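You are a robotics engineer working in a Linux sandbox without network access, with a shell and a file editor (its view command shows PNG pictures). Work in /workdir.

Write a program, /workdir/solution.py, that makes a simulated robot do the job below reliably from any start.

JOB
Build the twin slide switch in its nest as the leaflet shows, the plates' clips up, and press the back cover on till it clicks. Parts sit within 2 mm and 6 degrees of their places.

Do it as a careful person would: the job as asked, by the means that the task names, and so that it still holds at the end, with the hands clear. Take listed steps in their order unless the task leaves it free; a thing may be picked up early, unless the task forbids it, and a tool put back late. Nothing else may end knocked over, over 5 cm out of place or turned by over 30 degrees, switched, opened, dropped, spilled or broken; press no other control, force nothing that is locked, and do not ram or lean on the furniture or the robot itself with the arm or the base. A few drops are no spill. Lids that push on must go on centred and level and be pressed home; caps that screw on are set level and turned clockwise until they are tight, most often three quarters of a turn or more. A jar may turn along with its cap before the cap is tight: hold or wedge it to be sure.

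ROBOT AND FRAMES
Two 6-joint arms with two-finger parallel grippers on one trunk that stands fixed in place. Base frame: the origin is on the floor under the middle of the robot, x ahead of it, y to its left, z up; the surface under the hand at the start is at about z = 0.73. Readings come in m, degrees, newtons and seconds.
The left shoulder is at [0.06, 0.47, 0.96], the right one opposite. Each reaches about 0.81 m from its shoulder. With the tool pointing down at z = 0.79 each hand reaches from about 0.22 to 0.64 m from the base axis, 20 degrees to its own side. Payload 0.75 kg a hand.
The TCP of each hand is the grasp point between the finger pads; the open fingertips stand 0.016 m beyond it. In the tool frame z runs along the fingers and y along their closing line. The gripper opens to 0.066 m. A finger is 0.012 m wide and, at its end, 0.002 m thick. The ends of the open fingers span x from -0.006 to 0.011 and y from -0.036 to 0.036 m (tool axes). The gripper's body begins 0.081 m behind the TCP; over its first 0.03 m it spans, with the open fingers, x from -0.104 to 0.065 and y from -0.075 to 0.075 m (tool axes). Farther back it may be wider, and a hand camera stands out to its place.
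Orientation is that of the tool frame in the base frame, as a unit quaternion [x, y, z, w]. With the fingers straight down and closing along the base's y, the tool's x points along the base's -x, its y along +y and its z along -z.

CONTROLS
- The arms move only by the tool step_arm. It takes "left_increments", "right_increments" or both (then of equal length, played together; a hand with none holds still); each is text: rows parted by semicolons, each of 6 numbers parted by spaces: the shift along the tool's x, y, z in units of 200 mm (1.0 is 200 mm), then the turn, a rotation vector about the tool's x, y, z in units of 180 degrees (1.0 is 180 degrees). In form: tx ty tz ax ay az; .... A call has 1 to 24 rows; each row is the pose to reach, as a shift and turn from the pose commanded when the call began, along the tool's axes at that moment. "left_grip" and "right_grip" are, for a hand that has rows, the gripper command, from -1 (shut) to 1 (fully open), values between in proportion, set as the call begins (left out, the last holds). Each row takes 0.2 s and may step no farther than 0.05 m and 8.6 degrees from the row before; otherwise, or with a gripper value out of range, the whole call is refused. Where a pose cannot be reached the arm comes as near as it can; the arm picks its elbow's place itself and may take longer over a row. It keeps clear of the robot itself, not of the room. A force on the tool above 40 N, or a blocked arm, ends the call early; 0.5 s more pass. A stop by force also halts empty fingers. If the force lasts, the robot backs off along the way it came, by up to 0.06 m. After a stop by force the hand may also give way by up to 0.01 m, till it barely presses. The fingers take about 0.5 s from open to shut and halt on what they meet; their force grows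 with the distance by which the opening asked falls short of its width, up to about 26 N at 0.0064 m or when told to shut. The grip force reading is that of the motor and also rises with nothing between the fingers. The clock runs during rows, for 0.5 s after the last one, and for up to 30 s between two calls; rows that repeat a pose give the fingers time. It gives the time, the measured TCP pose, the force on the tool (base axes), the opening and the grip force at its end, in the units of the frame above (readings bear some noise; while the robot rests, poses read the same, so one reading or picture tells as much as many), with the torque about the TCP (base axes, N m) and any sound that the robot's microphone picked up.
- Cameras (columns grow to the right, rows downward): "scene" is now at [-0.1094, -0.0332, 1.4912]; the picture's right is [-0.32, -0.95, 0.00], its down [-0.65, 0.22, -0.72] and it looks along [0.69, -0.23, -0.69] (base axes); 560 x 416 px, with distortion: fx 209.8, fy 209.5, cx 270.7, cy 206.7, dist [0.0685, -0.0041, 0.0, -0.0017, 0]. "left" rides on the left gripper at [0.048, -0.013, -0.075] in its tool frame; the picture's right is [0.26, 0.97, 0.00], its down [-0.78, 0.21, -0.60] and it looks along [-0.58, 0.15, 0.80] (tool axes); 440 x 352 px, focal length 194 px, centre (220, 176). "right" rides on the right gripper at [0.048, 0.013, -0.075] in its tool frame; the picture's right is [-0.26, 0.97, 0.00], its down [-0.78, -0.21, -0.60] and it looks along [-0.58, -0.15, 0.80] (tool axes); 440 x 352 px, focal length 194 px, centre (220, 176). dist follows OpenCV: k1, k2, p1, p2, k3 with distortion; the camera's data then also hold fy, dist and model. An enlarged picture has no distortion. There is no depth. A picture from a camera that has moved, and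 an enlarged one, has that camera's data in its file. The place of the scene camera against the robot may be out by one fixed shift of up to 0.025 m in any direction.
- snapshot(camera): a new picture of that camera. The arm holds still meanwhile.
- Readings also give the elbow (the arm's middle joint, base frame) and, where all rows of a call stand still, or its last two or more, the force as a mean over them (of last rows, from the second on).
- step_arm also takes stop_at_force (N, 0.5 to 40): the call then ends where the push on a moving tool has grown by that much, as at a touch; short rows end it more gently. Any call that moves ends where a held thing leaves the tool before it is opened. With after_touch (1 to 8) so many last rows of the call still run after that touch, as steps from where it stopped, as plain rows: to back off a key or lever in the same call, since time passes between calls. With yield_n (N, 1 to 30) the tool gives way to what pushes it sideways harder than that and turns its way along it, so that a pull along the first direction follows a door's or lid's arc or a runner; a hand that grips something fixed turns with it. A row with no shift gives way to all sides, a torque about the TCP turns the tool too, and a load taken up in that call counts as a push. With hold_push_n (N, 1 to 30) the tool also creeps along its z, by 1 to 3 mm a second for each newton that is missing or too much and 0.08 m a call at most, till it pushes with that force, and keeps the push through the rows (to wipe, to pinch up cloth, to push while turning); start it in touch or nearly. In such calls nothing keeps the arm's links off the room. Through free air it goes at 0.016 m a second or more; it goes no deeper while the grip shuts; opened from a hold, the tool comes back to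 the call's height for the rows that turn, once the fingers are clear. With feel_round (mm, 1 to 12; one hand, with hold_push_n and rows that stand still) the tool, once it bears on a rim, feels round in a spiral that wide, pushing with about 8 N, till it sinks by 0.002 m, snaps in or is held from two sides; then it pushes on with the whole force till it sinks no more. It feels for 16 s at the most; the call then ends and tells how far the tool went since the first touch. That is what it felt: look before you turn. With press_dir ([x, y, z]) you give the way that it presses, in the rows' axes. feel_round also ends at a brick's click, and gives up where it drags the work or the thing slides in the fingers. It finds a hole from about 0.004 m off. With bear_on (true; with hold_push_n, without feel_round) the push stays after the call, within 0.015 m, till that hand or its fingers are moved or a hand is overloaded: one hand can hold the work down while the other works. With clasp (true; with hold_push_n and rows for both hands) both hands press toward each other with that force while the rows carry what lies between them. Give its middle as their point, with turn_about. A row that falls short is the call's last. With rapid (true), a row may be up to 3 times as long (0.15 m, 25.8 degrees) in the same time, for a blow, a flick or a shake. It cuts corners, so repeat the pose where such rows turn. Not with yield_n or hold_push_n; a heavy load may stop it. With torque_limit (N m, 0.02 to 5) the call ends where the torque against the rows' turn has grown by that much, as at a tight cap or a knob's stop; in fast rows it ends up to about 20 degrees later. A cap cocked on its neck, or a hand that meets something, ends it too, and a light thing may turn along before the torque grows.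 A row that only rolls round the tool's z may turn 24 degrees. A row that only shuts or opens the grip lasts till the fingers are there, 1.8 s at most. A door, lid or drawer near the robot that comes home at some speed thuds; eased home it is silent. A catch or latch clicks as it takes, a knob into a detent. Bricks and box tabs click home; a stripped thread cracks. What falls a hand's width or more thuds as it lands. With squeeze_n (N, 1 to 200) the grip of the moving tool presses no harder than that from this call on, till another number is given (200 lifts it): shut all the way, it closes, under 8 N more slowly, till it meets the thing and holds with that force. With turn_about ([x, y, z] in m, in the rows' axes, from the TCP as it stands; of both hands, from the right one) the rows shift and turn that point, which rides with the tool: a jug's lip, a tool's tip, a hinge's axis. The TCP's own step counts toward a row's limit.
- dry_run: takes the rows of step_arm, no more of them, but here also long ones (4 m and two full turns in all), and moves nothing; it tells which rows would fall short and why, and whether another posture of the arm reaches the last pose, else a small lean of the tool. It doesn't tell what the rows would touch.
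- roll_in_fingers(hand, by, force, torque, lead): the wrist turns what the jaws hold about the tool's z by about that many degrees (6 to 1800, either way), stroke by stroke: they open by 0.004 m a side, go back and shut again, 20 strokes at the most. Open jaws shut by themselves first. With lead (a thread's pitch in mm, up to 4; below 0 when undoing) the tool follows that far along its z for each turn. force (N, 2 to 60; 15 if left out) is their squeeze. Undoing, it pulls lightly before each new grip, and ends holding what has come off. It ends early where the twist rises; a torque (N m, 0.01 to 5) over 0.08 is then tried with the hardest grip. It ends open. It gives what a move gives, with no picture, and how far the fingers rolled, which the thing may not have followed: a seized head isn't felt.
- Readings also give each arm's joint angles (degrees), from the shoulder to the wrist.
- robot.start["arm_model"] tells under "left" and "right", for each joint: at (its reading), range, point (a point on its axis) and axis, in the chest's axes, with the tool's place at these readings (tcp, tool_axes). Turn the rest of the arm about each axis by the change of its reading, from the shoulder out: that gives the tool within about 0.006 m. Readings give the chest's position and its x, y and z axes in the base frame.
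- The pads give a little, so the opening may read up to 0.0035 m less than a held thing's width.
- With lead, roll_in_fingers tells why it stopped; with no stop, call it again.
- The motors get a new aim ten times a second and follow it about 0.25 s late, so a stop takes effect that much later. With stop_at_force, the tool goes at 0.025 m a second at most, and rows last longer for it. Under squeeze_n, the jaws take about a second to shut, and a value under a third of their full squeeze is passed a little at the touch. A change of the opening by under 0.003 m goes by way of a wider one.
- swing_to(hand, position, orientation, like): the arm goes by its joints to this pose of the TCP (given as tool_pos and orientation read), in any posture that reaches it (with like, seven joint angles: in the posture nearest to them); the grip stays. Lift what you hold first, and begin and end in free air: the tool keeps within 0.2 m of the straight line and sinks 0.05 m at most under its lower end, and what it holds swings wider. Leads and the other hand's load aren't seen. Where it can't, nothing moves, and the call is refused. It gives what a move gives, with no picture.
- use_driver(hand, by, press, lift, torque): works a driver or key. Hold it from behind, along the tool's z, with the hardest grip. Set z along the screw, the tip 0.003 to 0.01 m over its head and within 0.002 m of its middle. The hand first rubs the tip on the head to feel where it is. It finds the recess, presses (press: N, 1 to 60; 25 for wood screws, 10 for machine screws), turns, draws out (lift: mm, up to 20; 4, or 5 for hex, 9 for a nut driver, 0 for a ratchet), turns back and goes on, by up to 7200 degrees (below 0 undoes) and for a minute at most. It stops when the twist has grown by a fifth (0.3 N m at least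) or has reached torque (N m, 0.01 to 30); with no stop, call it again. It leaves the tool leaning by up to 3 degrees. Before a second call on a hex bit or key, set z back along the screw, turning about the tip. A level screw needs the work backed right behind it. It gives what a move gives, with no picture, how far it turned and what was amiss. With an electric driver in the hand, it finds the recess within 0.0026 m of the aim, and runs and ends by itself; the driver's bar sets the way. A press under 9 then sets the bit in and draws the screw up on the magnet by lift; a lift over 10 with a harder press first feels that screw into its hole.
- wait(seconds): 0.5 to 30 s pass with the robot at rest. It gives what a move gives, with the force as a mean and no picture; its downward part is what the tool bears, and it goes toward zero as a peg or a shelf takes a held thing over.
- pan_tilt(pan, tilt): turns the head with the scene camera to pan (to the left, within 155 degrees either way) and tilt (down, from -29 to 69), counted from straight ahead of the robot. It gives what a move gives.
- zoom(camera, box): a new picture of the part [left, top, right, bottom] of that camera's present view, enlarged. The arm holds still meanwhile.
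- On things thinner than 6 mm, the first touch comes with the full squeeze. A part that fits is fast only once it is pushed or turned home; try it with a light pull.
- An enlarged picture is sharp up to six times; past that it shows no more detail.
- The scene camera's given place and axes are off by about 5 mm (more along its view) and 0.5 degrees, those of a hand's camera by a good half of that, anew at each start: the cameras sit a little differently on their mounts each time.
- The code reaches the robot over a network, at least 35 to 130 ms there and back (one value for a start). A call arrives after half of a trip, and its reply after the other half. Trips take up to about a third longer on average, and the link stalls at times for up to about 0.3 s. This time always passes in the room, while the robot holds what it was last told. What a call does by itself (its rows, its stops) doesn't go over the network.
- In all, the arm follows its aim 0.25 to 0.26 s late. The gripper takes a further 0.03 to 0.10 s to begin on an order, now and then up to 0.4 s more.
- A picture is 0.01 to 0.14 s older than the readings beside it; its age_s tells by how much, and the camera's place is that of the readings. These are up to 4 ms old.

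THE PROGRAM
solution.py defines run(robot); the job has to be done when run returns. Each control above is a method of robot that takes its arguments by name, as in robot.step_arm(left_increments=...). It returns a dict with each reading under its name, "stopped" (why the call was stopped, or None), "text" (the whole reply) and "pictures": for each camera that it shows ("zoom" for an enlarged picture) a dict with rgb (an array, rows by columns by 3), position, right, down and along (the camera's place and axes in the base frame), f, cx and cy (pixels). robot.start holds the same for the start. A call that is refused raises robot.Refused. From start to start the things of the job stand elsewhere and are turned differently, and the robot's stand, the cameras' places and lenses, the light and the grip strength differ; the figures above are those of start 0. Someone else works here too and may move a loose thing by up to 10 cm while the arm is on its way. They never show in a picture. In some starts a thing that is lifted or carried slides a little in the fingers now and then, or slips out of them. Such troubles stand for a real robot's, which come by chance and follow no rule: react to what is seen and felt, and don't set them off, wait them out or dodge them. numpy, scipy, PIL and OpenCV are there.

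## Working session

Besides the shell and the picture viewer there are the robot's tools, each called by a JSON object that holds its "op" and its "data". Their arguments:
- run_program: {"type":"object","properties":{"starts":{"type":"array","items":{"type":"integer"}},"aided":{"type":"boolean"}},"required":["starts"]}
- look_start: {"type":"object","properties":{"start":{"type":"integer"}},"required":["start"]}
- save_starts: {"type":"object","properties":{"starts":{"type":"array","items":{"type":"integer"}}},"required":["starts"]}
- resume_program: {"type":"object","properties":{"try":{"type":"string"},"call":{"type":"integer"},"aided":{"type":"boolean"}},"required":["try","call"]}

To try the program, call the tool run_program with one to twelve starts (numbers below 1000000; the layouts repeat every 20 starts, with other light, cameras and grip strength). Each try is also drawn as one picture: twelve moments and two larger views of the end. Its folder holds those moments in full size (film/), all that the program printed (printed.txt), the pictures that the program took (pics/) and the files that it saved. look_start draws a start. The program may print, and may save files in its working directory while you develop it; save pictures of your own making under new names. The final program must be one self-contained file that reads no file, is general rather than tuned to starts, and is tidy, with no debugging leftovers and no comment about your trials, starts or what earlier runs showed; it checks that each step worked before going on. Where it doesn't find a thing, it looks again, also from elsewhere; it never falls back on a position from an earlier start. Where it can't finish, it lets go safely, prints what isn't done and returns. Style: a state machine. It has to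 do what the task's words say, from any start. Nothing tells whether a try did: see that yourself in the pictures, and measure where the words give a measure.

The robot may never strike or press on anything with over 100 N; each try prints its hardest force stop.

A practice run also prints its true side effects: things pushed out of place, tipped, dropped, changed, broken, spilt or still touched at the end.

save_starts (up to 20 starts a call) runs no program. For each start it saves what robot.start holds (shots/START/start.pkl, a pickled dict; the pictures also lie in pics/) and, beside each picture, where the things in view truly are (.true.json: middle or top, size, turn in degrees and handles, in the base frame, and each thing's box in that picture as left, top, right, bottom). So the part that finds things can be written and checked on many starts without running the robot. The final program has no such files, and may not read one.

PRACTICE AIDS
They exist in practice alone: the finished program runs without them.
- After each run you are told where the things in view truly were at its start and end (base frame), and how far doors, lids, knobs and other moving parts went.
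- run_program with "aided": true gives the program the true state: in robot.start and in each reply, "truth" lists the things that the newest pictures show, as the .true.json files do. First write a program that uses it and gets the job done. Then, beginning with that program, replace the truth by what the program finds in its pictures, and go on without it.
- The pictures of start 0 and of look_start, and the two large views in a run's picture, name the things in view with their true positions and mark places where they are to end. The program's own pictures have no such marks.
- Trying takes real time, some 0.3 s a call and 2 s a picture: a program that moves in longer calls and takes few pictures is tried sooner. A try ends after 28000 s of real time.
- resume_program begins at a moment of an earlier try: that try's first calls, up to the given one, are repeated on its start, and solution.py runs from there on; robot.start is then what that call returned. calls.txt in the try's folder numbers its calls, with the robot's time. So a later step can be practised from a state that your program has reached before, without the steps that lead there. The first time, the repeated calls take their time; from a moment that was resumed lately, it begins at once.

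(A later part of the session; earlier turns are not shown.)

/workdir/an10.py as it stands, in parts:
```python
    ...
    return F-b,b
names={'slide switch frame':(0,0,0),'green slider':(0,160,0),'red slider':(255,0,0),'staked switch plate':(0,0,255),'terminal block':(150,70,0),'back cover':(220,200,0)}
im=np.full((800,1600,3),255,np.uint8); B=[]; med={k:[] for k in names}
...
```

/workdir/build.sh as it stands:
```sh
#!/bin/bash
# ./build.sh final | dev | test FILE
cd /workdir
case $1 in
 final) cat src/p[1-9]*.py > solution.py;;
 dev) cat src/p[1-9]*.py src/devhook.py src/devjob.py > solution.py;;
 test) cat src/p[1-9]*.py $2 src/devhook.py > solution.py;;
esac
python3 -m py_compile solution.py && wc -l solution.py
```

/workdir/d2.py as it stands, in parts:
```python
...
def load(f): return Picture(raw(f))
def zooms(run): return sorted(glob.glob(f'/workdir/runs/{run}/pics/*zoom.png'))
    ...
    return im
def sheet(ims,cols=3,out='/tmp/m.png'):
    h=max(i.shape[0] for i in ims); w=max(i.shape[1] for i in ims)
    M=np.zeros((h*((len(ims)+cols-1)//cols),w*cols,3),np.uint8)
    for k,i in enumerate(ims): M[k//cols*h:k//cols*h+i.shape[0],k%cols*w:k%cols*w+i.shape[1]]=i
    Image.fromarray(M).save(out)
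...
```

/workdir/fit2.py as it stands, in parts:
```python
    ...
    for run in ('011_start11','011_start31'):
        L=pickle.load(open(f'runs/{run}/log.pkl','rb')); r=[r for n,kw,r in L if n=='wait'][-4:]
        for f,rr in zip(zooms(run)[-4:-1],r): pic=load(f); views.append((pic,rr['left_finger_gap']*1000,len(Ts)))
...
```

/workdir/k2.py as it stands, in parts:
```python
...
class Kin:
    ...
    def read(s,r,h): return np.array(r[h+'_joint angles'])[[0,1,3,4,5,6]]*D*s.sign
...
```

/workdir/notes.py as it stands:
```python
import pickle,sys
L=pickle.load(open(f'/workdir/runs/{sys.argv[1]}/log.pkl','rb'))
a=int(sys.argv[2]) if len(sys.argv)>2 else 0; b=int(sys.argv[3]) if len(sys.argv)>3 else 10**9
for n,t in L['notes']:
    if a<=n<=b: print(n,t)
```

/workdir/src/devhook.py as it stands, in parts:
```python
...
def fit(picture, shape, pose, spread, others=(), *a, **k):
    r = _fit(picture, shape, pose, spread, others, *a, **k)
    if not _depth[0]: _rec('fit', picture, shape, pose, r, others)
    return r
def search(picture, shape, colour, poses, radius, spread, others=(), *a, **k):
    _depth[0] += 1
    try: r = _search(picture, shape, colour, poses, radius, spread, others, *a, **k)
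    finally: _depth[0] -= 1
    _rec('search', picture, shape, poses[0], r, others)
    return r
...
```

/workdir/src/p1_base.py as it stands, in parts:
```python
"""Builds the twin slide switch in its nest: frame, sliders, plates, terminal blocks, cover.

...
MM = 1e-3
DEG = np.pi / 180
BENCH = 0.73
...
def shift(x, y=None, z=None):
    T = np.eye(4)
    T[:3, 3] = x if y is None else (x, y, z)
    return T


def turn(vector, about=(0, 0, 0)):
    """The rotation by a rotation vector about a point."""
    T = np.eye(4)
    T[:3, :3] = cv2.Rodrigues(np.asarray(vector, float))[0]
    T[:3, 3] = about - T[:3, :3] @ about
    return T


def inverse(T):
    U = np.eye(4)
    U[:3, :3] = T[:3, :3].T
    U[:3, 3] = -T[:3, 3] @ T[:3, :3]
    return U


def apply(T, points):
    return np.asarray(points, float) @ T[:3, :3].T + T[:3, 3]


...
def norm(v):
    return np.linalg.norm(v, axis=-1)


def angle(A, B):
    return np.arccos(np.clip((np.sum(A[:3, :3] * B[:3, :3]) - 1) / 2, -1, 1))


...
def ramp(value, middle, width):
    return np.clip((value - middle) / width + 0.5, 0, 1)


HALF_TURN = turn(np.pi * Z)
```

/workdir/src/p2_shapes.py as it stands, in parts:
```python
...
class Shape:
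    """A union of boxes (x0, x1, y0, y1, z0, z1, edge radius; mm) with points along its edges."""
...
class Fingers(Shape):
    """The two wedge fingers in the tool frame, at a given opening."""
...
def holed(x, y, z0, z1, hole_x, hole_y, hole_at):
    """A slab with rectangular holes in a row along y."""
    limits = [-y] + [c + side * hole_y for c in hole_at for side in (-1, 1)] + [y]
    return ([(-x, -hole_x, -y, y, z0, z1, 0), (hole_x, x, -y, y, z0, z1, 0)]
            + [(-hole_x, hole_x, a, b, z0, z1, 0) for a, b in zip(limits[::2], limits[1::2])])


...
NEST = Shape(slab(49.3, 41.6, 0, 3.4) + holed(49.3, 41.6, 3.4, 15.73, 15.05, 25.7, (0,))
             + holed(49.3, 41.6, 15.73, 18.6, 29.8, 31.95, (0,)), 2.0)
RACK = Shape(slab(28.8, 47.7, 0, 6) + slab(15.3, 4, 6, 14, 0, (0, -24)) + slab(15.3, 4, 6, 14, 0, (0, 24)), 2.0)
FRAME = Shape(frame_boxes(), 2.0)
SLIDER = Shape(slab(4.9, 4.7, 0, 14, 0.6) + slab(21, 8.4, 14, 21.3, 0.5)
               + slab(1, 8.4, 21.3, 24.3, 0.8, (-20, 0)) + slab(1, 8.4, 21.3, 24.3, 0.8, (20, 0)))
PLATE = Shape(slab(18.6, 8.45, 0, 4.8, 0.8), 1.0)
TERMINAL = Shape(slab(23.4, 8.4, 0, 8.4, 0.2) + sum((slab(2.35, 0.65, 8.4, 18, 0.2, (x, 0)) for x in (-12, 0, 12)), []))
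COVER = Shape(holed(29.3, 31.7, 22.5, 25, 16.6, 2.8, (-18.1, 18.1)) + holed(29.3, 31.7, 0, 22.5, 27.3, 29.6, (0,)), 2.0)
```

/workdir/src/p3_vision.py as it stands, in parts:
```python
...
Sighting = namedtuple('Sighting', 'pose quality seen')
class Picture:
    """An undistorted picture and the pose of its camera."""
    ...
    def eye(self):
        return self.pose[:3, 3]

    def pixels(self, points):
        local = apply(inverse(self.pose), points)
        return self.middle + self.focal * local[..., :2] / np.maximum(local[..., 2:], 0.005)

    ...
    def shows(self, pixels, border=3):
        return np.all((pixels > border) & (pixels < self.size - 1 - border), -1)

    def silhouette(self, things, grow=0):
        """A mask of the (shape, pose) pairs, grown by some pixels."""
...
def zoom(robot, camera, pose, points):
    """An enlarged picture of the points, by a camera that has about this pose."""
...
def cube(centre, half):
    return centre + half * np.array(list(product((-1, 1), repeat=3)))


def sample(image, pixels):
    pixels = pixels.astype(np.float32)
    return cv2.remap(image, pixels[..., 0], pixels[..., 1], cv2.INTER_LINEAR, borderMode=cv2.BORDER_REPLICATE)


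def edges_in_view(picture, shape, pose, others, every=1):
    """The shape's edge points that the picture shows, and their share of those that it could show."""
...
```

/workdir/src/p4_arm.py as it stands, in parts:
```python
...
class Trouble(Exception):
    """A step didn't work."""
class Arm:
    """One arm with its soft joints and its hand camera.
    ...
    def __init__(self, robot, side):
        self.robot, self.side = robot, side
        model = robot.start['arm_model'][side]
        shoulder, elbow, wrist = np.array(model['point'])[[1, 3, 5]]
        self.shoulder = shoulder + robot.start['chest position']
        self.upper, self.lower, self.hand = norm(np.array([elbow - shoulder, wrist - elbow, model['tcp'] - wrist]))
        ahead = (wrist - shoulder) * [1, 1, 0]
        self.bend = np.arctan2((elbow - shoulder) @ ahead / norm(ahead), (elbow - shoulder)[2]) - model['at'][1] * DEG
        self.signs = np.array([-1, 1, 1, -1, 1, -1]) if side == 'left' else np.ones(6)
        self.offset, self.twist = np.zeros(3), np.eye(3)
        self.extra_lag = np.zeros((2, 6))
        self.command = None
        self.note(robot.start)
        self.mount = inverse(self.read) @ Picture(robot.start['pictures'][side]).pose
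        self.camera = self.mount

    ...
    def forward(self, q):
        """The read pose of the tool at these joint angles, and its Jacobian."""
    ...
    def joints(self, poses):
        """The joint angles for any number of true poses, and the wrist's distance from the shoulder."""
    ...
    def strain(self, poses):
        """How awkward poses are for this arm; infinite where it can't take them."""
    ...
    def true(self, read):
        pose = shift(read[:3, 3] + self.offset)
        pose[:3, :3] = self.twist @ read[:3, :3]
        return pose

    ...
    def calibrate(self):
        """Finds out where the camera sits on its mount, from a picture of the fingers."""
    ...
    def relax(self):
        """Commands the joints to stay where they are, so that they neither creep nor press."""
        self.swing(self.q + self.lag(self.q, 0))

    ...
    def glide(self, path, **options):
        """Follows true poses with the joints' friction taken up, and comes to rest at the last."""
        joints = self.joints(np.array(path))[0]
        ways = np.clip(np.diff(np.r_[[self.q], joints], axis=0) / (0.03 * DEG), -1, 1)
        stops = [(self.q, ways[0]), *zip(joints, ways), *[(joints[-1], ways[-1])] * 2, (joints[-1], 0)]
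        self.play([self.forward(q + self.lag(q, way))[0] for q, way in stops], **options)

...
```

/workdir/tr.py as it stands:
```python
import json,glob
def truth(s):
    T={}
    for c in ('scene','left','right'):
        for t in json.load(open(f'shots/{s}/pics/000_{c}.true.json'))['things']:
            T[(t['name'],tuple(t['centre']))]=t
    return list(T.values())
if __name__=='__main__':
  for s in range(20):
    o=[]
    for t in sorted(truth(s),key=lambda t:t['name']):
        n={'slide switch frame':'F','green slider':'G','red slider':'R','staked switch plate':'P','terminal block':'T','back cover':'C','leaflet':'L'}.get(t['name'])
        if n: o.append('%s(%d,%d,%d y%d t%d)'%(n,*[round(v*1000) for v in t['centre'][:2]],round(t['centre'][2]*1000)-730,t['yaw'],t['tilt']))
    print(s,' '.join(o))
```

```bash
cd /workdir
python3 - <<'E'
s=open('src/p2_shapes.py').read()
s=s.replace("FRAME = Shape(","HOLDER = Shape(holed(29, 50, 0, 15, 5.45, 5.45, (-21.5, 21.5)), 2.0)\nFRAME = Shape(")
open('src/p2_shapes.py','w').write(s)
E
cat > src/p5_plan.py <<'E'


# ---------------------------------------------------------------- kinds of things and their grasps

# Where to grip, in a part's frame (mm): the closing line, the width there, the point that the fingers
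# aim at, how low and how far past that point their tips may go, the widest lean, and a cost.
Hold = namedtuple('Hold', 'closing width aim floor depth lean cost')


class Kind:
    """A kind of thing: its looks, the ways it can lie (tilts in degrees) and a table of grasps."""

    def __init__(self, name, shape, colour, tilts=((0, 0),), holds=()):
        self.name, self.shape, self.colour = name, shape, colour
        self.rests = [self.grounded(turn(np.r_[tilt, 0] * DEG) @ shift(-shape.centre), 0) for tilt in tilts]
        grasps = []
        for hold in holds:
            for lean, flip in product(np.arange(-hold.lean, hold.lean + 1, 5) * DEG, (1, -1)):
                along = np.cross(hold.closing, Z) * np.sin(lean) - Z * np.cos(lean)
                room = (hold.aim[2] - hold.floor) * MM - Fingers.HALF_WIDTH * abs(np.sin(lean))
                depth = min(room / max(np.cos(lean), 0.01), hold.depth * MM) if abs(lean) < 60 * DEG else hold.depth * MM
                pose = shift(np.array(hold.aim) * MM + depth * along)
                pose[:3, :3] = np.array([np.cross(flip * hold.closing, along), flip * hold.closing, along]).T
                grasps.append((pose @ shift(-Fingers.TIP), hold.width * MM, hold.cost))
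        if grasps:
            self.grasps, self.widths, self.costs = map(np.array, zip(*grasps))

    def grounded(self, pose, height):
        """The pose, raised or lowered till the lowest corner has this height."""
        return shift((height - apply(pose, self.shape.corners)[..., 2].min()) * Z) @ pose

    def lying(self, spot, rests=None, step=15):
        """Poses at a spot, for each way of lying and each heading."""
        return [shift(spot) @ turn(heading * DEG * Z) @ rest for rest in (self.rests if rests is None else rests)
                for heading in range(0, 180 if rest[2, 2] > 0.99 else 360, step)]

    def levelled(self, pose):
        """The pose, turned into the nearest way of lying if there is one within a few degrees."""
        ups = [(rest @ flip)[2, :3] for rest in self.rests for flip in (np.eye(4), HALF_TURN)]
        up = pose[:3, :3] @ max(ups, key=lambda u: u @ pose[2, :3])
        return turn(np.cross(up, Z), apply(pose, self.shape.centre)) @ pose if up[2] > np.cos(7 * DEG) else pose


class Thing:
    def __init__(self, kind, pose):
        self.kind, self.pose = kind, pose

    @property
    def centre(self):
        return apply(self.pose, self.kind.shape.centre)

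    @property
    def body(self):
        return self.kind.shape, self.pose


SLIDER_TILTS = ((0, 0), (0, 40), (90, 0), (180, 0))
SLIDER_HOLDS = (Hold(Y, 16.8, (0, 0, 22), 15.5, 6, 80, 0), Hold(X, 42, (0, 0, 19), 13, 3, 140, 1))
THE_NEST = Kind('nest', NEST, 'pale')
THE_RACK = Kind('rack', RACK, 'brown')
THE_HOLDER = Kind('holder', HOLDER, 'brown')
THE_FRAME = Kind('frame', FRAME, 'dark', holds=[Hold(X, 54, (0, 0, 14), 7, 7, 45, 0)])
RED_SLIDER = Kind('red slider', SLIDER, 'red', SLIDER_TILTS, SLIDER_HOLDS)
GREEN_SLIDER = Kind('green slider', SLIDER, 'green', SLIDER_TILTS, SLIDER_HOLDS)
A_PLATE = Kind('switch plate', PLATE, 'pale', ((0, 0), (39, 0)),
               (Hold(Y, 16.9, (0, 0, 4.5), 0.3, 4.2, 35, 0), Hold(X, 37.2, (0, 0, 2.4), 0.3, 2.1, 55, 1)))
A_TERMINAL = Kind('terminal block', TERMINAL, 'brown', ((0, 0), (90, 0)),
                  (Hold(Y, 16.8, (0, 0, 5), 1, 4, 45, 0), Hold(X, 46.8, (0, 0, 4.2), 1, 3, 100, 1)))
THE_COVER = Kind('back cover', COVER, 'pale', holds=[Hold(X, 58.6, (0, 0, 17), 11, 6, 45, 0)])

# The leaflet's steps: each part's seat over the nest's foot and the height at which it enters (mm).
# The nest's y points away from the robot, and a plate's x toward its clip.
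Step = namedtuple('Step', 'kind across height entry')
STEPS = (Step(THE_FRAME, 0, 15.73, 18.6),
         Step(RED_SLIDER, 18, 5.38, 22.4), Step(GREEN_SLIDER, -18, 5.38, 22.4),
         Step(A_PLATE, 18, 26.7, 36.4), Step(A_PLATE, -18, 26.7, 36.4),
         Step(A_TERMINAL, 18, 31.5, 36.4), Step(A_TERMINAL, -18, 31.5, 36.4),
         Step(THE_COVER, 0, 19.4, 36.4))


def clip_first(picture, pose):
    """A plate's pose, turned so that its x points toward the end with the clip."""
    patch = np.dstack([*np.meshgrid(np.linspace(3, 15, 20), np.linspace(-5, 5, 12)), np.full((12, 20), 4.8)]) * MM
    return max((pose, pose @ HALF_TURN), key=lambda T: sample(picture.smooth, picture.pixels(apply(T, patch))).std((0, 1)).sum())


# ---------------------------------------------------------------- the map of the bench

class Bench:
    """What the scene camera has found on the bench, and how high things stand everywhere."""
    CORNER, CELLS = np.array([0.12, -0.66]), (720, 1320)
    GRID = CORNER + np.dstack(np.mgrid[:CELLS[0]:2, :CELLS[1]:2]) * MM

    def __init__(self, robot):
        self.robot = robot
        self.fixtures, self.seated, self.loose = [], [], []
        self.camera, self.camera_drop, self.pictures = None, 0.0, []
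        self.clutter = np.zeros(self.CELLS, np.float32)
        self.mat = np.ones(self.GRID.shape[:2], bool)

    @property
    def things(self):
        return self.fixtures + self.seated + self.loose

    def bodies(self, without=None):
        return [thing.body for thing in self.things if thing is not without]

    def photograph(self, points):
        picture = zoom(self.robot, 'scene', self.camera, points)
        picture.pose = shift(-self.camera_drop * Z) @ picture.pose
        self.pictures.append(picture)
        return picture

    def close_up(self, spot, radius):
        for picture in self.pictures[1:]:
            if picture.shows(picture.pixels(cube(spot, radius + 12 * MM))).all():
                return picture
        return self.photograph(cube(spot, radius + 12 * MM))

    def from_above(self, image, height):
        return sample(image, self.pictures[0].pixels(np.dstack([self.GRID, np.full(self.GRID.shape[:2], BENCH + height)])))

    def blobs(self, kind):
        """Spots where the overview shows the kind's colour, the likeliest first."""
        overview = self.pictures[0]
        known = [thing.body for thing in self.things if thing not in self.fixtures or thing.kind.colour == kind.colour]
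        colour = self.from_above(overview.colour(kind.colour) * ~overview.silhouette(known, 1), kind.shape.centre[2] + 4 * MM)
        ground = self.from_above(np.maximum(overview.colour('mat'), overview.silhouette(self.bodies(), 1)), 0)
        size = kind.shape.radius / (5 * MM)
        score = cv2.GaussianBlur(colour, (0, 0), size * 0.8) - cv2.GaussianBlur(colour, (0, 0), size * 2)
        score *= ramp(cv2.GaussianBlur(ground, (0, 0), size * 3), 0.3, 0.3)
        peaks = (score == cv2.dilate(score, np.ones((int(size) * 2 + 3,) * 2, np.uint8))) & (score > 0.06)
        return self.GRID[peaks][np.argsort(-score[peaks])]

    def find(self, kind):
        """Looks closely at the likeliest spots for one more thing of a kind."""
        best = Sighting(None, 0.42, 0)
        for x, y in self.blobs(kind)[:5]:
            spot = np.array([x, y, self.ground(x, y)])
            picture = self.close_up(spot + 10 * MM * Z, kind.shape.radius)
            found = search(picture, kind.shape, kind.colour, kind.lying(spot), 18 * MM, (8, 8, 0.5, 2, 2, 10), self.bodies())
            centre = apply(found.pose, kind.shape.centre)
            if found.quality > best.quality and all(norm(centre - thing.centre) > 12 * MM for thing in self.loose):
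                best = found._replace(pose=clip_first(picture, found.pose) if kind is A_PLATE else found.pose)
                if kind is THE_NEST:
                    self.level_camera(picture, found.pose)
            if best.quality > 0.6:
                break
        return best.pose is not None and Thing(kind, kind.levelled(best.pose))

    def level_camera(self, picture, pose):
        """Corrects the scene camera's height by the nest's apparent size."""
        for reach in (4, 2):
            pose = fit(picture, NEST, pose, (30, 30, 30, 0.3, 0.3, 3), reach=reach).pose
        self.camera_drop += pose[2, 3] - BENCH
        for taken in self.pictures:
            taken.pose = shift((BENCH - pose[2, 3]) * Z) @ taken.pose

    def survey(self, kinds, pan):
        """Maps the fixtures, one loose thing for each of the kinds, and whatever else is in the way."""
        self.robot.pan_tilt(pan=pan, tilt=50)
        self.camera = Picture(self.robot.snapshot(camera='scene')['pictures']['scene']).pose
        self.pictures, self.loose = [], []
        overview = self.photograph([(x, y, BENCH) for x in (0.25, 0.7) for y in (-0.5, 0.5)])
        if not self.fixtures and self.find(THE_NEST):
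            self.fixtures = [self.find(THE_NEST)]
            self.fixtures[0].pose = max((self.nest.pose, self.nest.pose @ HALF_TURN), key=lambda T: T[0, 1])
        for kind in (THE_HOLDER, THE_RACK):
            if self.fixtures and kind not in [thing.kind for thing in self.fixtures]:
                self.fixtures += filter(None, [self.find(kind)])
        for kind in sorted(kinds, key=lambda kind: -kind.shape.radius):
            self.loose += filter(None, [self.find(kind)])
        free = np.maximum(overview.colour('mat'), overview.silhouette(self.bodies(), 3))
        self.mat = self.from_above(cv2.medianBlur(free, 5), 0) > 0.4
        solid, clutter = np.maximum.accumulate(self.mat), np.zeros(self.mat.shape, np.float32)
        for height in np.array([2, 8, 16, 26, 40, 60, 90, 130, 200]) * MM:
            solid = solid & (self.from_above(cv2.medianBlur(free, 5), height) < 0.4)
            clutter[solid] = height
        self.clutter = cv2.resize(clutter, self.CELLS[::-1], interpolation=cv2.INTER_NEAREST)

    @property
    def nest(self):
        return self.fixtures[0]

    def support(self, point):
        """The fixture under a point, if any."""
        for thing in self.fixtures:
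            if np.all(np.abs(apply(inverse(thing.pose), point))[:2] < thing.kind.shape.high.max(0)[:2]):
                return thing

    def ground(self, x, y):
        """The height of the bench or of a fixture's top at a spot."""
        thing = self.support((x, y, BENCH))
        if thing is None:
            return BENCH
        shape, local = thing.kind.shape, apply(inverse(thing.pose), (x, y, BENCH))
        under = np.all((shape.low - 2 * MM < local)[:, :2] & (local < shape.high + 2 * MM)[:, :2], 1)
        return BENCH + shape.high[under, 2].max(initial=0)

    def relief(self, without=None):
        """The heights of the known things over the bench, on a grid of millimetres."""
        heights = np.zeros(self.CELLS, np.float32)
        boxes = [corners for shape, pose in self.bodies(without) for corners in apply(pose, shape.corners)]
        for corners in sorted(boxes, key=lambda c: c[:, 2].max()):
            cells = np.round((corners[:, :2] - self.CORNER)[:, ::-1] / MM * 8).astype(np.int32)
            cv2.fillConvexPoly(heights, cv2.convexHull(cells), float(corners[:, 2].max() - BENCH), shift=3)
        return heights

    def free_spots(self, without):
        """Bare spots on the mat within reach of both arms, of the left and of the right."""
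        bare = self.mat & (self.relief(without)[::2, ::2] == 0)
        room = np.minimum(cv2.distanceTransform(bare.astype(np.uint8), cv2.DIST_L2, 5) * 2 * MM, 70 * MM)
        return [np.r_[self.GRID.reshape(-1, 2)[np.argmax(room - 0.2 * norm(self.GRID - wish))], BENCH]
                for wish in ((0.33, 0), (0.38, 0.2), (0.38, -0.2))]


# ---------------------------------------------------------------- planning

def hand_points():
    """Points on the shut hand in the tool frame: x, y, z, the finger's side, and the room they need."""
    rows = [(x, side * y, 16 - back, side, 0.05 * back) for side in (-1, 1) for back in (0, 4, 8, 13, 20, 30, 45, 65)
            for x in (-1.8 - 0.367 * back, 3, 8 + 0.198 * back) for y in (0.1 * back, 1.5 + 0.45 * back)]
    rows += [(x, y, -81, 0, 6) for x in (-25, 25) for y in (-75, -50, 50, 75)]
    rows += [(x, y, -81, 0, 6) for x in (-104, -80, -55, 45, 65) for y in (-28, 0, 28)]
    rows += [(x, y, z, 0, 6) for z in (-125, -200) for x, y in ((-104, 0), (65, 0), (0, -75), (0, 75))]
    return np.array(rows) * [MM, MM, MM, 1, MM]


class Space:
    """The room that a hand has among the things on the bench."""
    HAND = hand_points()

    def __init__(self, bench, without=None):
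        relief = bench.relief(without)
        self.close, self.near, self.far = (cv2.dilate(heights, cv2.getStructuringElement(cv2.MORPH_ELLIPSE, (size, size)))
                                           for heights, size in ((relief, 3), (relief, 9), (np.maximum(relief, bench.clutter), 21)))
        self.clutter = bench.clutter

    def depths(self, points, poses, maps):
        """How deep the points of the tool lie under each map, at each pose (mm)."""
        world = points @ np.swapaxes(poses[:, :3, :3], 1, 2) + poses[:, None, :3, 3]
        u, v = np.clip(np.round((world[..., :2] - Bench.CORNER) / MM).astype(int), 0, np.array(Bench.CELLS) - 1).T
        return [(BENCH + heights[u, v].T - world[..., 2]) / MM for heights in maps]

    def cost(self, arm, poses, gaps):
        """What it costs the arm to come down onto each pose with the fingers that far apart."""
        cost = arm.strain(poses)
        able = np.isfinite(cost)
        points = self.HAND[:, :3] + np.broadcast_to(gaps, cost.shape)[able][:, None, None] / 2 * self.HAND[:, 3:4] * Y
        close, near, clutter = (np.maximum((depth + self.HAND[:, 4] / MM).max(1), 0)
                                for depth in self.depths(points, poses[able], (self.close, self.near, self.clutter)))
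        cost[able] += np.where(close < 4, 3 * close, np.inf) + 0.15 * np.minimum(near, 8) + 0.2 * np.minimum(clutter, 40)
        return cost

    def path(self, arm, target):
        """A way to a pose through free air: by the joints, lifted and drawn in as far as is needed."""
        start, goal = arm.q, arm.joints(target)[0]
        count = 3 + int(np.max(np.abs(goal - start) / DEG / (2.8, 3, 5, 6, 6, 6.5)))
        shares = np.interp(np.arange(1, count + 1), (0, 1, count - 1, count), (0, 0.5 / (count - 1), 1 - 0.5 / (count - 1), 1))
        direct = np.array([arm.true(arm.forward(start + share * (goal - start))[0]) for share in shares])
        inward = (arm.shoulder - direct[:, :3, 3]) * [1, 1, 0]
        hump = np.minimum(2 * np.sin(np.pi * shares), 1)[:, None]
        points = np.r_[self.HAND[:, :3] + arm.gap / 2 * self.HAND[:, 3:4] * Y, cube(15 * MM * Z, 25 * MM)]
        options = []
        for lift, pull in product((0, 20, 45, 80), (10, 50, 100)):
            path = direct.copy()
            path[:, :3, 3] += hump * (lift * Z + pull * inward / norm(inward)[:, None]) * MM
            crowding = np.maximum(self.depths(points, path, [self.far])[0].max(1) + 15, 0).sum()
            options.append((crowding + 30 * np.isinf(arm.strain(path)).sum() + 0.1 * (lift + pull), path))
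        return list(min(options, key=lambda option: option[0])[1])


Pick = namedtuple('Pick', 'cost arm pose grasp width opening')


class Route:
    """The cheapest ways to get a part to its seat, if need be by laying it down and gripping it anew."""
    REGRASP = 4.0

    def __init__(self, bench, arms, part, seats):
        self.arms, self.kind, self.seats = arms, part.kind, np.reshape(seats, (-1, 4, 4))
        self.space = Space(bench, part)
        kind = part.kind
        stable = [rest for rest in kind.rests if rest[2, 2] > 0.99 or abs(rest[2, 2]) < 0.01]
        self.stops = np.array([pose @ flip for spot in bench.free_spots(part) for pose in kind.lying(spot, stable[:1], 30)
                               for flip in (np.eye(4), HALF_TURN)] + kind.lying(bench.free_spots(part)[0], stable[1:], 30))
        at_stop = np.array([self.space.cost(arm, self.stops[:, None] @ kind.grasps, kind.widths + 10 * MM) for arm in arms])
        at_seat = np.array([self.seat_costs(arm, kind.grasps, kind.widths).min(0, initial=np.inf) for arm in arms])
        self.from_stop = np.where(self.stops[:, 2, 2] > 0.99, 100.0 if len(seats) else 0.0, np.inf)
        for _ in range(3):
            self.onward = np.minimum(at_seat, (at_stop + self.REGRASP + self.from_stop[:, None]).min(1))
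            self.from_stop = np.minimum(self.from_stop, (at_stop + kind.costs + self.onward[:, None]).min((0, 2)))

    def seat_costs(self, arm, grasps, widths):
        """Only a grip on the part's sides, or one on a frame or cover, leaves the fingers room at the seat."""
        fits = widths <= self.kind.widths.min() + MM
        return np.where(fits, 1.5 * self.space.cost(arm, self.seats[:, None] @ grasps, widths + 4 * MM), np.inf)

    def best_pick(self, pose, present=None):
        """The best grasp of the part where it lies, with a liking for the present arm and its pose."""
        kind, picks = self.kind, []
        for (arm, onward), slant, room in product(zip(self.arms, self.onward), (0, -7, 7), (12, 6)):
            poses = pose @ kind.grasps @ turn(slant * DEG * X, Fingers.TIP) @ shift(-0.06 * abs(slant) * MM * Z)
            openings = np.minimum(kind.widths + room * MM, Arm.OPEN)
            costs = (self.space.cost(arm, poses, openings) + kind.costs + onward + 0.9 * abs(slant) + 0.15 * (12 - room)
                     + np.where(np.abs((pose @ kind.grasps)[:, 2, 1]) < 0.26, 0, np.inf))
            if present is not None:
                turned = np.array([angle(T, present.pose) for T in poses])
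                costs += np.minimum(turned / (20 * DEG), 1.5) if arm is present else 2
            k = costs.argmin()
            picks.append(Pick(costs[k], arm, poses[k], kind.grasps[k], kind.widths[k], openings[k]))
        return min(picks, key=lambda pick: pick.cost)

    def destination(self, arm, grasp, width, may_seat=True):
        """Where a part that is held like this should go: its pose there, and whether that is its seat."""
        at_seat = self.seat_costs(arm, grasp[None], width)[:, 0] + (0 if may_seat else np.inf)
        at_stop = self.space.cost(arm, self.stops @ grasp, width + 10 * MM) + self.REGRASP + self.from_stop
        costs = np.r_[at_seat, at_stop]
        if np.isinf(costs).all():
            raise Trouble(f'there is no place for the {self.kind.name} as it is held')
        return np.r_[self.seats, self.stops][costs.argmin()], costs.argmin() < len(at_seat)
E
cat > t_survey.py <<'E'

def run(robot):
    arms=[Arm(robot,s) for s in ('left','right')]
    bench=Bench(robot)
    for a,s in zip(arms,(1,-1)):
        a.relax(); ok=a.calibrate()
        a.glide(Space(bench).path(a,shift(0.22,0.55*s,1.0)@turn(np.pi*Y)))
    bench.survey([s.kind for s in STEPS],0)
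    for x in (0.33,0.55):
        for y in (-.36,-.12,.12,.36): bench.photograph(cube(np.array([x,y,BENCH]),.03))
    print(len(bench.things),'things')
E
./build.sh test t_survey.py
```

```text
1004 solution.py
```

{"op": "run_program", "data": {"starts": [0,6,13]}}

```text
start 0: the program ran to its end; ended at 31 s after 29 calls; force stops 0; side effects: none; picture: runs/020_start0/film.png
truly, at the start (base frame, m): slide switch frame middle [0.368, 0.173, 0.74], turned 2.0 degrees; green slider middle [0.574, 0.241, 0.738], turned -120.0 degrees; red slider middle [0.54, 0.102, 0.742], turned 35.0 degrees; staked switch plate middle [0.484, -0.096, 0.742], turned -77.0 degrees; terminal block middle [0.473, 0.142, 0.739], turned -177.0 degrees; staked switch plate middle [0.519, -0.105, 0.746], turned -90.0 degrees; terminal block middle [0.592, -0.293, 0.739], turned 67.0 degrees; back cover middle [0.3, -0.075, 0.742], turned -18.0 degrees; nest insert middle [0.465, -0.395, 0.737], turned -94.0 degrees; leaflet middle [0.73, -0.033, 0.863], turned -95.0 degrees; guide pillar middle [0.65, -0.34, 0.78], turned -90.0 degrees
truly, at the end (base frame, m): slide switch frame middle [0.368, 0.173, 0.74], turned 2.0 degrees; green slider middle [0.574, 0.241, 0.738], turned -120.0 degrees; red slider middle [0.54, 0.102, 0.742], turned 35.0 degrees; staked switch plate middle [0.484, -0.096, 0.742], turned -77.0 degrees; terminal block middle [0.473, 0.142, 0.739], turned -177.0 degrees; staked switch plate middle [0.519, -0.105, 0.746], turned -90.0 degrees; terminal block middle [0.592, -0.293, 0.739], turned 67.0 degrees; back cover middle [0.3, -0.075, 0.742], turned -18.0 degrees; die spring middle [0.46, -0.695, 0.752], turned -90.0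 degrees; nest insert middle [0.465, -0.395, 0.737], turned -94.0 degrees; die spring middle [0.46, -0.76, 0.752], turned -90.0 degrees
11 things

start 6: the program ran to its end; ended at 35 s after 41 calls; force stops 0; side effects: none; picture: runs/020_start6/film.png
truly, at the start (base frame, m): slide switch frame middle [0.379, -0.151, 0.74], turned 7.0 degrees; green slider middle [0.486, 0.077, 0.745], turned -30.0 degrees; red slider middle [0.554, 0.188, 0.742], turned 102.0 degrees; staked switch plate middle [0.481, -0.049, 0.743], turned -83.0 degrees; terminal block middle [0.365, -0.244, 0.739], turned -30.0 degrees; staked switch plate middle [0.518, -0.046, 0.746], turned -92.0 degrees; terminal block middle [0.363, 0.069, 0.739], turned 139.0 degrees; back cover middle [0.502, -0.206, 0.742], turned -103.0 degrees; nest insert middle [0.465, -0.345, 0.737], turned -94.0 degrees; guide pillar middle [0.65, -0.29, 0.78], turned -90.0 degrees
truly, at the end (base frame, m): slide switch frame middle [0.379, -0.151, 0.74], turned 7.0 degrees; green slider middle [0.486, 0.077, 0.745], turned -30.0 degrees; red slider middle [0.554, 0.188, 0.742], turned 102.0 degrees; staked switch plate middle [0.481, -0.049, 0.743], turned -83.0 degrees; terminal block middle [0.365, -0.244, 0.739], turned -30.0 degrees; staked switch plate middle [0.518, -0.046, 0.746], turned -92.0 degrees; terminal block middle [0.363, 0.069, 0.739], turned 139.0 degrees; back cover middle [0.502, -0.206, 0.742], turned -103.0 degrees; die spring middle [0.46, -0.645, 0.752], turned -90.0 degrees; die spring middle [0.46, -0.71, 0.752], turned -90.0 degrees; nest insert middle [0.465, -0.345, 0.737], turned -94.0 degrees
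11 things

start 13: the program ran to its end; ended at 29 s after 32 calls; force stops 0; side effects: none; picture: runs/020_start13/film.png
truly, at the start (base frame, m): slide switch frame middle [0.505, 0.199, 0.74], turned 163.0 degrees; green slider middle [0.522, 0.133, 0.737], turned 176.0 degrees; red slider middle [0.621, 0.142, 0.742], turned 97.0 degrees; staked switch plate middle [0.485, -0.059, 0.738], turned -92.0 degrees; terminal block middle [0.304, 0.043, 0.739], turned -94.0 degrees; staked switch plate middle [0.519, -0.055, 0.746], turned -90.0 degrees; terminal block middle [0.385, 0.086, 0.739], turned 41.0 degrees; back cover middle [0.589, -0.169, 0.742], turned -39.0 degrees; nest insert middle [0.465, -0.345, 0.737], turned -94.0 degrees; guide pillar middle [0.65, -0.29, 0.78], turned -90.0 degrees
truly, at the end (base frame, m): slide switch frame middle [0.505, 0.199, 0.74], turned 163.0 degrees; green slider middle [0.522, 0.133, 0.737], turned 176.0 degrees; red slider middle [0.621, 0.142, 0.742], turned 97.0 degrees; staked switch plate middle [0.485, -0.059, 0.738], turned -92.0 degrees; terminal block middle [0.304, 0.043, 0.739], turned -94.0 degrees; staked switch plate middle [0.519, -0.055, 0.746], turned -90.0 degrees; terminal block middle [0.385, 0.086, 0.739], turned 41.0 degrees; back cover middle [0.589, -0.169, 0.742], turned -39.0 degrees; die spring middle [0.46, -0.645, 0.752], turned -90.0 degrees; die spring middle [0.46, -0.71, 0.752], turned -90.0 degrees; nest insert middle [0.465, -0.345, 0.737], turned -94.0 degrees
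11 things
```

```bash
cd /workdir && cat > show.py <<'E'
# python3 show.py RUN from to [cols] [minq] : pictures with their fits -> /tmp/m.png ; 'list' prints only
from d2 import *
run=sys.argv[1]; L=pickle.load(open(f'runs/{run}/log.pkl','rb'))
a,b=int(sys.argv[2]),int(sys.argv[3]); cols=int(sys.argv[4]) if len(sys.argv)>4 else 3
minq=float(sys.argv[5]) if len(sys.argv)>5 else 0
def sh(n): return Fingers(n[1]) if isinstance(n,tuple) else globals()[n]
if os.path.exists('/tmp/m.png'): os.remove('/tmp/m.png')
ims=[]
for f in zooms(run):
    tag=int(os.path.basename(f)[:3])
    if not a<=tag<=b: continue
    pic=load(f); fits=[r for r in L['fits'] if r['tag']==tag and r['q']>=minq]
    im=(255*(pic.rgb/255.)**(1/1.3)).astype(np.uint8); s=560/im.shape[1]; im=cv2.resize(im,None,fx=s,fy=s,interpolation=cv2.INTER_CUBIC)
    txt=str(tag)
    for k,r in enumerate(fits):
        if isinstance(r['shape'],tuple) and r['q']<max(x['q'] for x in fits): continue
        pic.pose=r['cam']; others=[(sh(n),T) for n,T in r['others']]
        P,E,w,_=edges_in_view(pic,sh(r['shape']),r['pose'],others)
        for p in pic.pixels(apply(r['pose'],P)):
            cv2.circle(im,tuple((((p+.5)*s-.5)*16).astype(int)),10,[(255,0,255),(255,255,0),(0,255,255),(255,128,0)][k%4],-1,cv2.LINE_AA,4)
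        txt+=' %s%.2f'%(str(r['shape'])[:2],r['q'])
    cv2.putText(im,txt,(3,14),0,.45,(0,0,0),3); cv2.putText(im,txt,(3,14),0,.45,(255,255,255),1); ims.append(im)
sheet(ims,cols)
E
cat > cmp.py <<'E'
from d2 import *
for run in sys.argv[1:]:
    L=pickle.load(open(f'runs/{run}/log.pkl','rb')); T=truth(int(run.split('start')[1])%20); print(run)
    for r in L['fits']:
        if r['kind']!='search': continue
        c=apply(r['pose'],globals()[r['shape']].centre); t=min(T,key=lambda t:norm(t['centre']-c))
        print(' ',r['tag'],r['shape'],'q%.2f s%.2f'%(r['q'],r['seen']),np.round(c*1000),'yaw %.0f tilt %.0f'%(np.arctan2(r['pose'][1,0],r['pose'][0,0])/DEG,np.arccos(min(1,r['pose'][2,2]))/DEG), *((t['name'],np.round((c-t['centre'])*1000),t['yaw'],t['tilt']) if norm(t['centre']-c)<.03 else ()))
E
export OMP_NUM_THREADS=1 OPENBLAS_NUM_THREADS=1; python3 cmp.py 020_start0 020_start6 020_start13; python3 show.py 020_start6 9 33 4 0.4
```

```text
020_start0
  12 NEST q0.56 s1.00 [487.  30. 739.] yaw 91 tilt 3
  13 NEST q0.32 s1.00 [279. -51. 739.] yaw 162 tilt 5
  14 NEST q0.28 s1.00 [ 442. -375.  739.] yaw -6 tilt 7
  15 NEST q0.15 s1.00 [597. 664. 739.] yaw -1 tilt 0
  16 NEST q0.46 s1.00 [ 538. -532.  739.] yaw 87 tilt 4
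  12 NEST q0.68 s1.00 [480.  30. 739.] yaw 90 tilt 1
  17 HOLDER q0.54 s1.00 [487. 255. 737.] yaw 90 tilt 2
  17 HOLDER q0.29 s1.00 [478. 260. 738.] yaw 89 tilt 2
  18 HOLDER q0.56 s1.00 [ 626. -423.  737.] yaw -1 tilt 3
  18 HOLDER q0.60 s1.00 [ 627. -351.  737.] yaw -1 tilt 3
  18 RACK q0.55 s0.71 [ 634. -432.  737.] yaw 1 tilt 2
  17 RACK q0.33 s1.00 [484. 255. 737.] yaw 91 tilt 3
  17 RACK q0.39 s1.00 [472. 255. 737.] yaw 90 tilt 1
  19 RACK q0.45 s1.00 [465. -92. 737.] yaw 90 tilt 2 staked switch plate [-19.   4.  -5.] -77.0 34
  20 RACK q0.18 s0.70 [ 590. -300.  737.] yaw 44 tilt 1 terminal block [-2. -7. -2.] 67.0 0
  14 COVER q0.36 s1.00 [ 435. -376.  743.] yaw 86 tilt 2
  13 COVER q0.71 s1.00 [284. -64. 742.] yaw 162 tilt 2 back cover [-16.  11.   0.] -18.0 0
  21 FRAME q0.81 s1.00 [354. 181. 740.] yaw 2 tilt 2 slide switch frame [-14.   8.   0.] 2.0 0
  14 TERMINAL q0.82 s1.00 [ 570. -280.  739.] yaw 66 tilt 1 terminal block [-22.  13.  -0.] 67.0 0
  12 TERMINAL q0.89 s1.00 [458. 150. 739.] yaw 3 tilt 1 terminal block [-15.   8.  -0.] -177.0 0
  12 SLIDER q0.72 s1.00 [523. 110. 742.] yaw 34 tilt 1 red slider [-17.   8.   0.] 35.0 0
  17 SLIDER q0.84 s1.00 [558. 249. 738.] yaw 58 tilt 90 green slider [-16.   8.   0.] -120.0 90
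  18 PLATE q0.51 s1.00 [ 728. -344.  732.] yaw 1 tilt 0
  14 PLATE q0.59 s1.00 [ 453. -364.  732.] yaw 173 tilt 1
  14 PLATE q0.66 s1.00 [ 450. -405.  732.] yaw 176 tilt 1 nest insert [-15. -10.  -5.] -94.0 0
  14 PLATE q0.59 s1.00 [ 453. -363.  732.] yaw 173 tilt 1
  14 PLATE q0.59 s1.00 [ 453. -363.  732.] yaw 173 tilt 1
  14 PLATE q0.59 s1.00 [ 453. -363.  732.] yaw 173 tilt 1
  14 PLATE q0.59 s1.00 [ 453. -364.  732.] yaw 174 tilt 1
  18 PLATE q0.51 s1.00 [ 728. -344.  732.] yaw 1 tilt 0
020_start6
  12 NEST q0.38 s1.00 [ 518. -215.  739.] yaw 76 tilt 4 back cover [16. -9. -3.] -103.0 0
  13 NEST q0.27 s1.00 [ 470. -348.  739.] yaw -1 tilt 6 nest insert [ 5. -3.  2.] -94.0 0
  14 NEST q0.44 s1.00 [ 570. -508.  739.] yaw 89 tilt 3
  15 NEST q0.43 s1.00 [ 546. -528.  739.] yaw 90 tilt 0
  16 NEST q0.48 s1.00 [486.  47. 739.] yaw 90 tilt 0
  12 NEST q0.32 s1.00 [ 494. -207.  739.] yaw 78 tilt 4 back cover [-8. -1. -3.] -103.0 0
  14 NEST q0.46 s1.00 [ 546. -489.  739.] yaw 89 tilt 1
  17 NEST q0.45 s1.00 [ 530. -514.  739.] yaw 89 tilt 0
  18 NEST q0.23 s1.00 [ 453. -336.  739.] yaw 85 tilt 1 nest insert [-12.   9.   2.] -94.0 0
  19 NEST q0.16 s1.00 [720. 676. 739.] yaw 0 tilt 0
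  20 HOLDER q0.42 s1.00 [479. 287. 738.] yaw 91 tilt 5
  21 HOLDER q0.47 s1.00 [475. 290. 737.] yaw 90 tilt 7
  22 HOLDER q0.59 s1.00 [ 627. -309.  737.] yaw -1 tilt 4
  23 HOLDER q0.56 s1.00 [ 627. -378.  737.] yaw -1 tilt 3
  24 HOLDER q0.49 s1.00 [470. -56. 738.] yaw 91 tilt 2 staked switch plate [-11.  -7.  -5.] -83.0 44
  25 RACK q0.49 s0.68 [ 635. -388.  737.] yaw 2 tilt 2
  21 RACK q0.28 s1.00 [465. 302. 737.] yaw 1 tilt 2
  26 RACK q0.38 s1.00 [474. 285. 737.] yaw 89 tilt 4
  27 RACK q0.43 s1.00 [469. -55. 737.] yaw 90 tilt 0 staked switch plate [-12.  -6.  -6.] -83.0 44
  28 RACK q0.14 s1.00 [361.  83. 737.] yaw 49 tilt 1 terminal block [-2. 14. -2.] 139.0 0
  13 COVER q0.39 s1.00 [ 427. -331.  743.] yaw 85 tilt 2
  12 COVER q0.64 s1.00 [ 482. -202.  742.] yaw 75 tilt 3 back cover [-20.   4.   0.] -103.0 0
  29 FRAME q0.57 s1.00 [ 363. -149.  740.] yaw 10 tilt 0 slide switch frame [-16.   2.   0.] 7.0 0
  13 FRAME q0.33 s1.00 [ 446. -335.  740.] yaw -4 tilt 2 nest insert [-19.  10.   3.] -94.0 0
  30 FRAME q0.20 s1.00 [ 867. -321.  740.] yaw -0 tilt 2
  31 FRAME q0.28 s1.00 [ 734. -594.  740.] yaw 91 tilt 3
  32 FRAME q0.24 s1.00 [694. -62. 740.] yaw 167 tilt 0
  28 TERMINAL q0.69 s1.00 [349.  65. 739.] yaw 141 tilt 1 terminal block [-14.  -4.  -0.] 139.0 0
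  33 TERMINAL q0.72 s1.00 [ 351. -238.  739.] yaw 150 tilt 4 terminal block [-14.   6.  -0.] -30.0 0
  21 SLIDER q0.74 s1.00 [535. 178. 742.] yaw 103 tilt 3 red slider [-19. -10.   0.] 102.0 0
  16 SLIDER q0.68 s1.00 [471.  72. 742.] yaw 151 tilt 1 green slider [-15.  -5.  -3.] -30.0 0
  14 PLATE q0.51 s1.00 [ 567. -567.  732.] yaw 0 tilt 0
  15 PLATE q0.58 s0.69 [ 515. -557.  732.] yaw 90 tilt 0
  16 PLATE q0.59 s0.85 [454.  97. 732.] yaw 90 tilt 0
  16 PLATE q0.59 s1.00 [502. -48. 737.] yaw 88 tilt 41 staked switch plate [-16.  -2.  -9.] -92.0 0
  16 PLATE q0.65 s1.00 [518.  95. 737.] yaw 91 tilt 39
  14 PLATE q0.51 s1.00 [ 567. -567.  732.] yaw 0 tilt 0
  15 PLATE q0.58 s0.69 [ 515. -557.  732.] yaw 90 tilt 0
  16 PLATE q0.52 s0.62 [494.  88. 737.] yaw 180 tilt 37 green slider [ 8. 11. -8.] -30.0 0
  16 PLATE q0.59 s0.85 [454.  97. 732.] yaw 90 tilt 0
  16 PLATE q0.59 s1.00 [502. -48. 737.] yaw 88 tilt 41 staked switch plate [-16.  -2.  -9.] -92.0 0
020_start13
  12 NEST q0.38 s1.00 [ 603. -181.  739.] yaw 140 tilt 3 back cover [ 14. -12.  -3.] -39.0 0
  13 NEST q0.63 s1.00 [498.  63. 739.] yaw 89 tilt 3
  12 NEST q0.39 s1.00 [ 595. -179.  739.] yaw 140 tilt 2 back cover [  6. -10.  -3.] -39.0 0
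  13 NEST q0.72 s1.00 [491.  62. 739.] yaw 89 tilt 1
  14 HOLDER q0.54 s1.00 [489. 293. 738.] yaw 90 tilt 2
  15 HOLDER q0.26 s1.00 [492. 292. 738.] yaw 91 tilt 3
  16 HOLDER q0.55 s1.00 [ 644. -324.  737.] yaw -2 tilt 3
  17 HOLDER q0.51 s1.00 [ 642. -395.  737.] yaw -1 tilt 1
  18 HOLDER q0.30 s1.00 [476. -42. 738.] yaw -0 tilt 1 staked switch plate [-9. 17. -0.] -92.0 0
  17 RACK q0.53 s0.69 [ 651. -403.  737.] yaw 1 tilt 2
  14 RACK q0.29 s1.00 [498. 285. 737.] yaw 90 tilt 2
  15 RACK q0.41 s1.00 [487. 288. 737.] yaw 90 tilt 0
  18 RACK q0.39 s1.00 [476. -60. 737.] yaw 90 tilt 2 staked switch plate [-9. -1. -1.] -92.0 0
  19 RACK q0.12 s1.00 [318.  31. 737.] yaw 2 tilt 0 terminal block [ 14. -12.  -2.] -94.0 0
  20 COVER q0.31 s1.00 [ 455. -352.  743.] yaw -4 tilt 2 nest insert [-10.  -7.   6.] -94.0 0
  12 COVER q0.76 s1.00 [ 583. -175.  742.] yaw 141 tilt 1 back cover [-6. -6.  0.] -39.0 0
  21 FRAME q0.79 s1.00 [503. 190. 740.] yaw 163 tilt 0 slide switch frame [-2. -9.  0.] 163.0 0
  19 TERMINAL q0.81 s1.00 [302.  36. 739.] yaw 86 tilt 0 terminal block [-2. -7. -0.] -94.0 0
  22 TERMINAL q0.87 s1.00 [383.  79. 739.] yaw 40 tilt 2 terminal block [-2. -7. -0.] 41.0 0
  23 SLIDER q0.85 s1.00 [619. 133. 742.] yaw 98 tilt 1 red slider [-2. -9.  0.] 97.0 0
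  13 SLIDER q0.55 s0.87 [517. 123. 738.] yaw 176 tilt 89 green slider [ -5. -10.   1.] 176.0 77
  16 SLIDER q0.34 s0.85 [ 661. -419.  744.] yaw -29 tilt 90
  16 SLIDER q0.41 s0.88 [ 659. -385.  748.] yaw -30 tilt 39
  24 PLATE q0.34 s1.00 [691. 653. 737.] yaw -0 tilt 39
  20 PLATE q0.65 s1.00 [ 468. -329.  732.] yaw -4 tilt 2 nest insert [ 3. 16. -5.] -94.0 0
  24 PLATE q0.34 s1.00 [691. 653. 737.] yaw -0 tilt 39
  20 PLATE q0.52 s1.00 [ 460. -372.  737.] yaw 175 tilt 40 nest insert [ -5. -27.   0.] -94.0 0
  20 PLATE q0.64 s1.00 [ 463. -374.  732.] yaw -5 tilt 2 nest insert [ -2. -29.  -5.] -94.0 0
```

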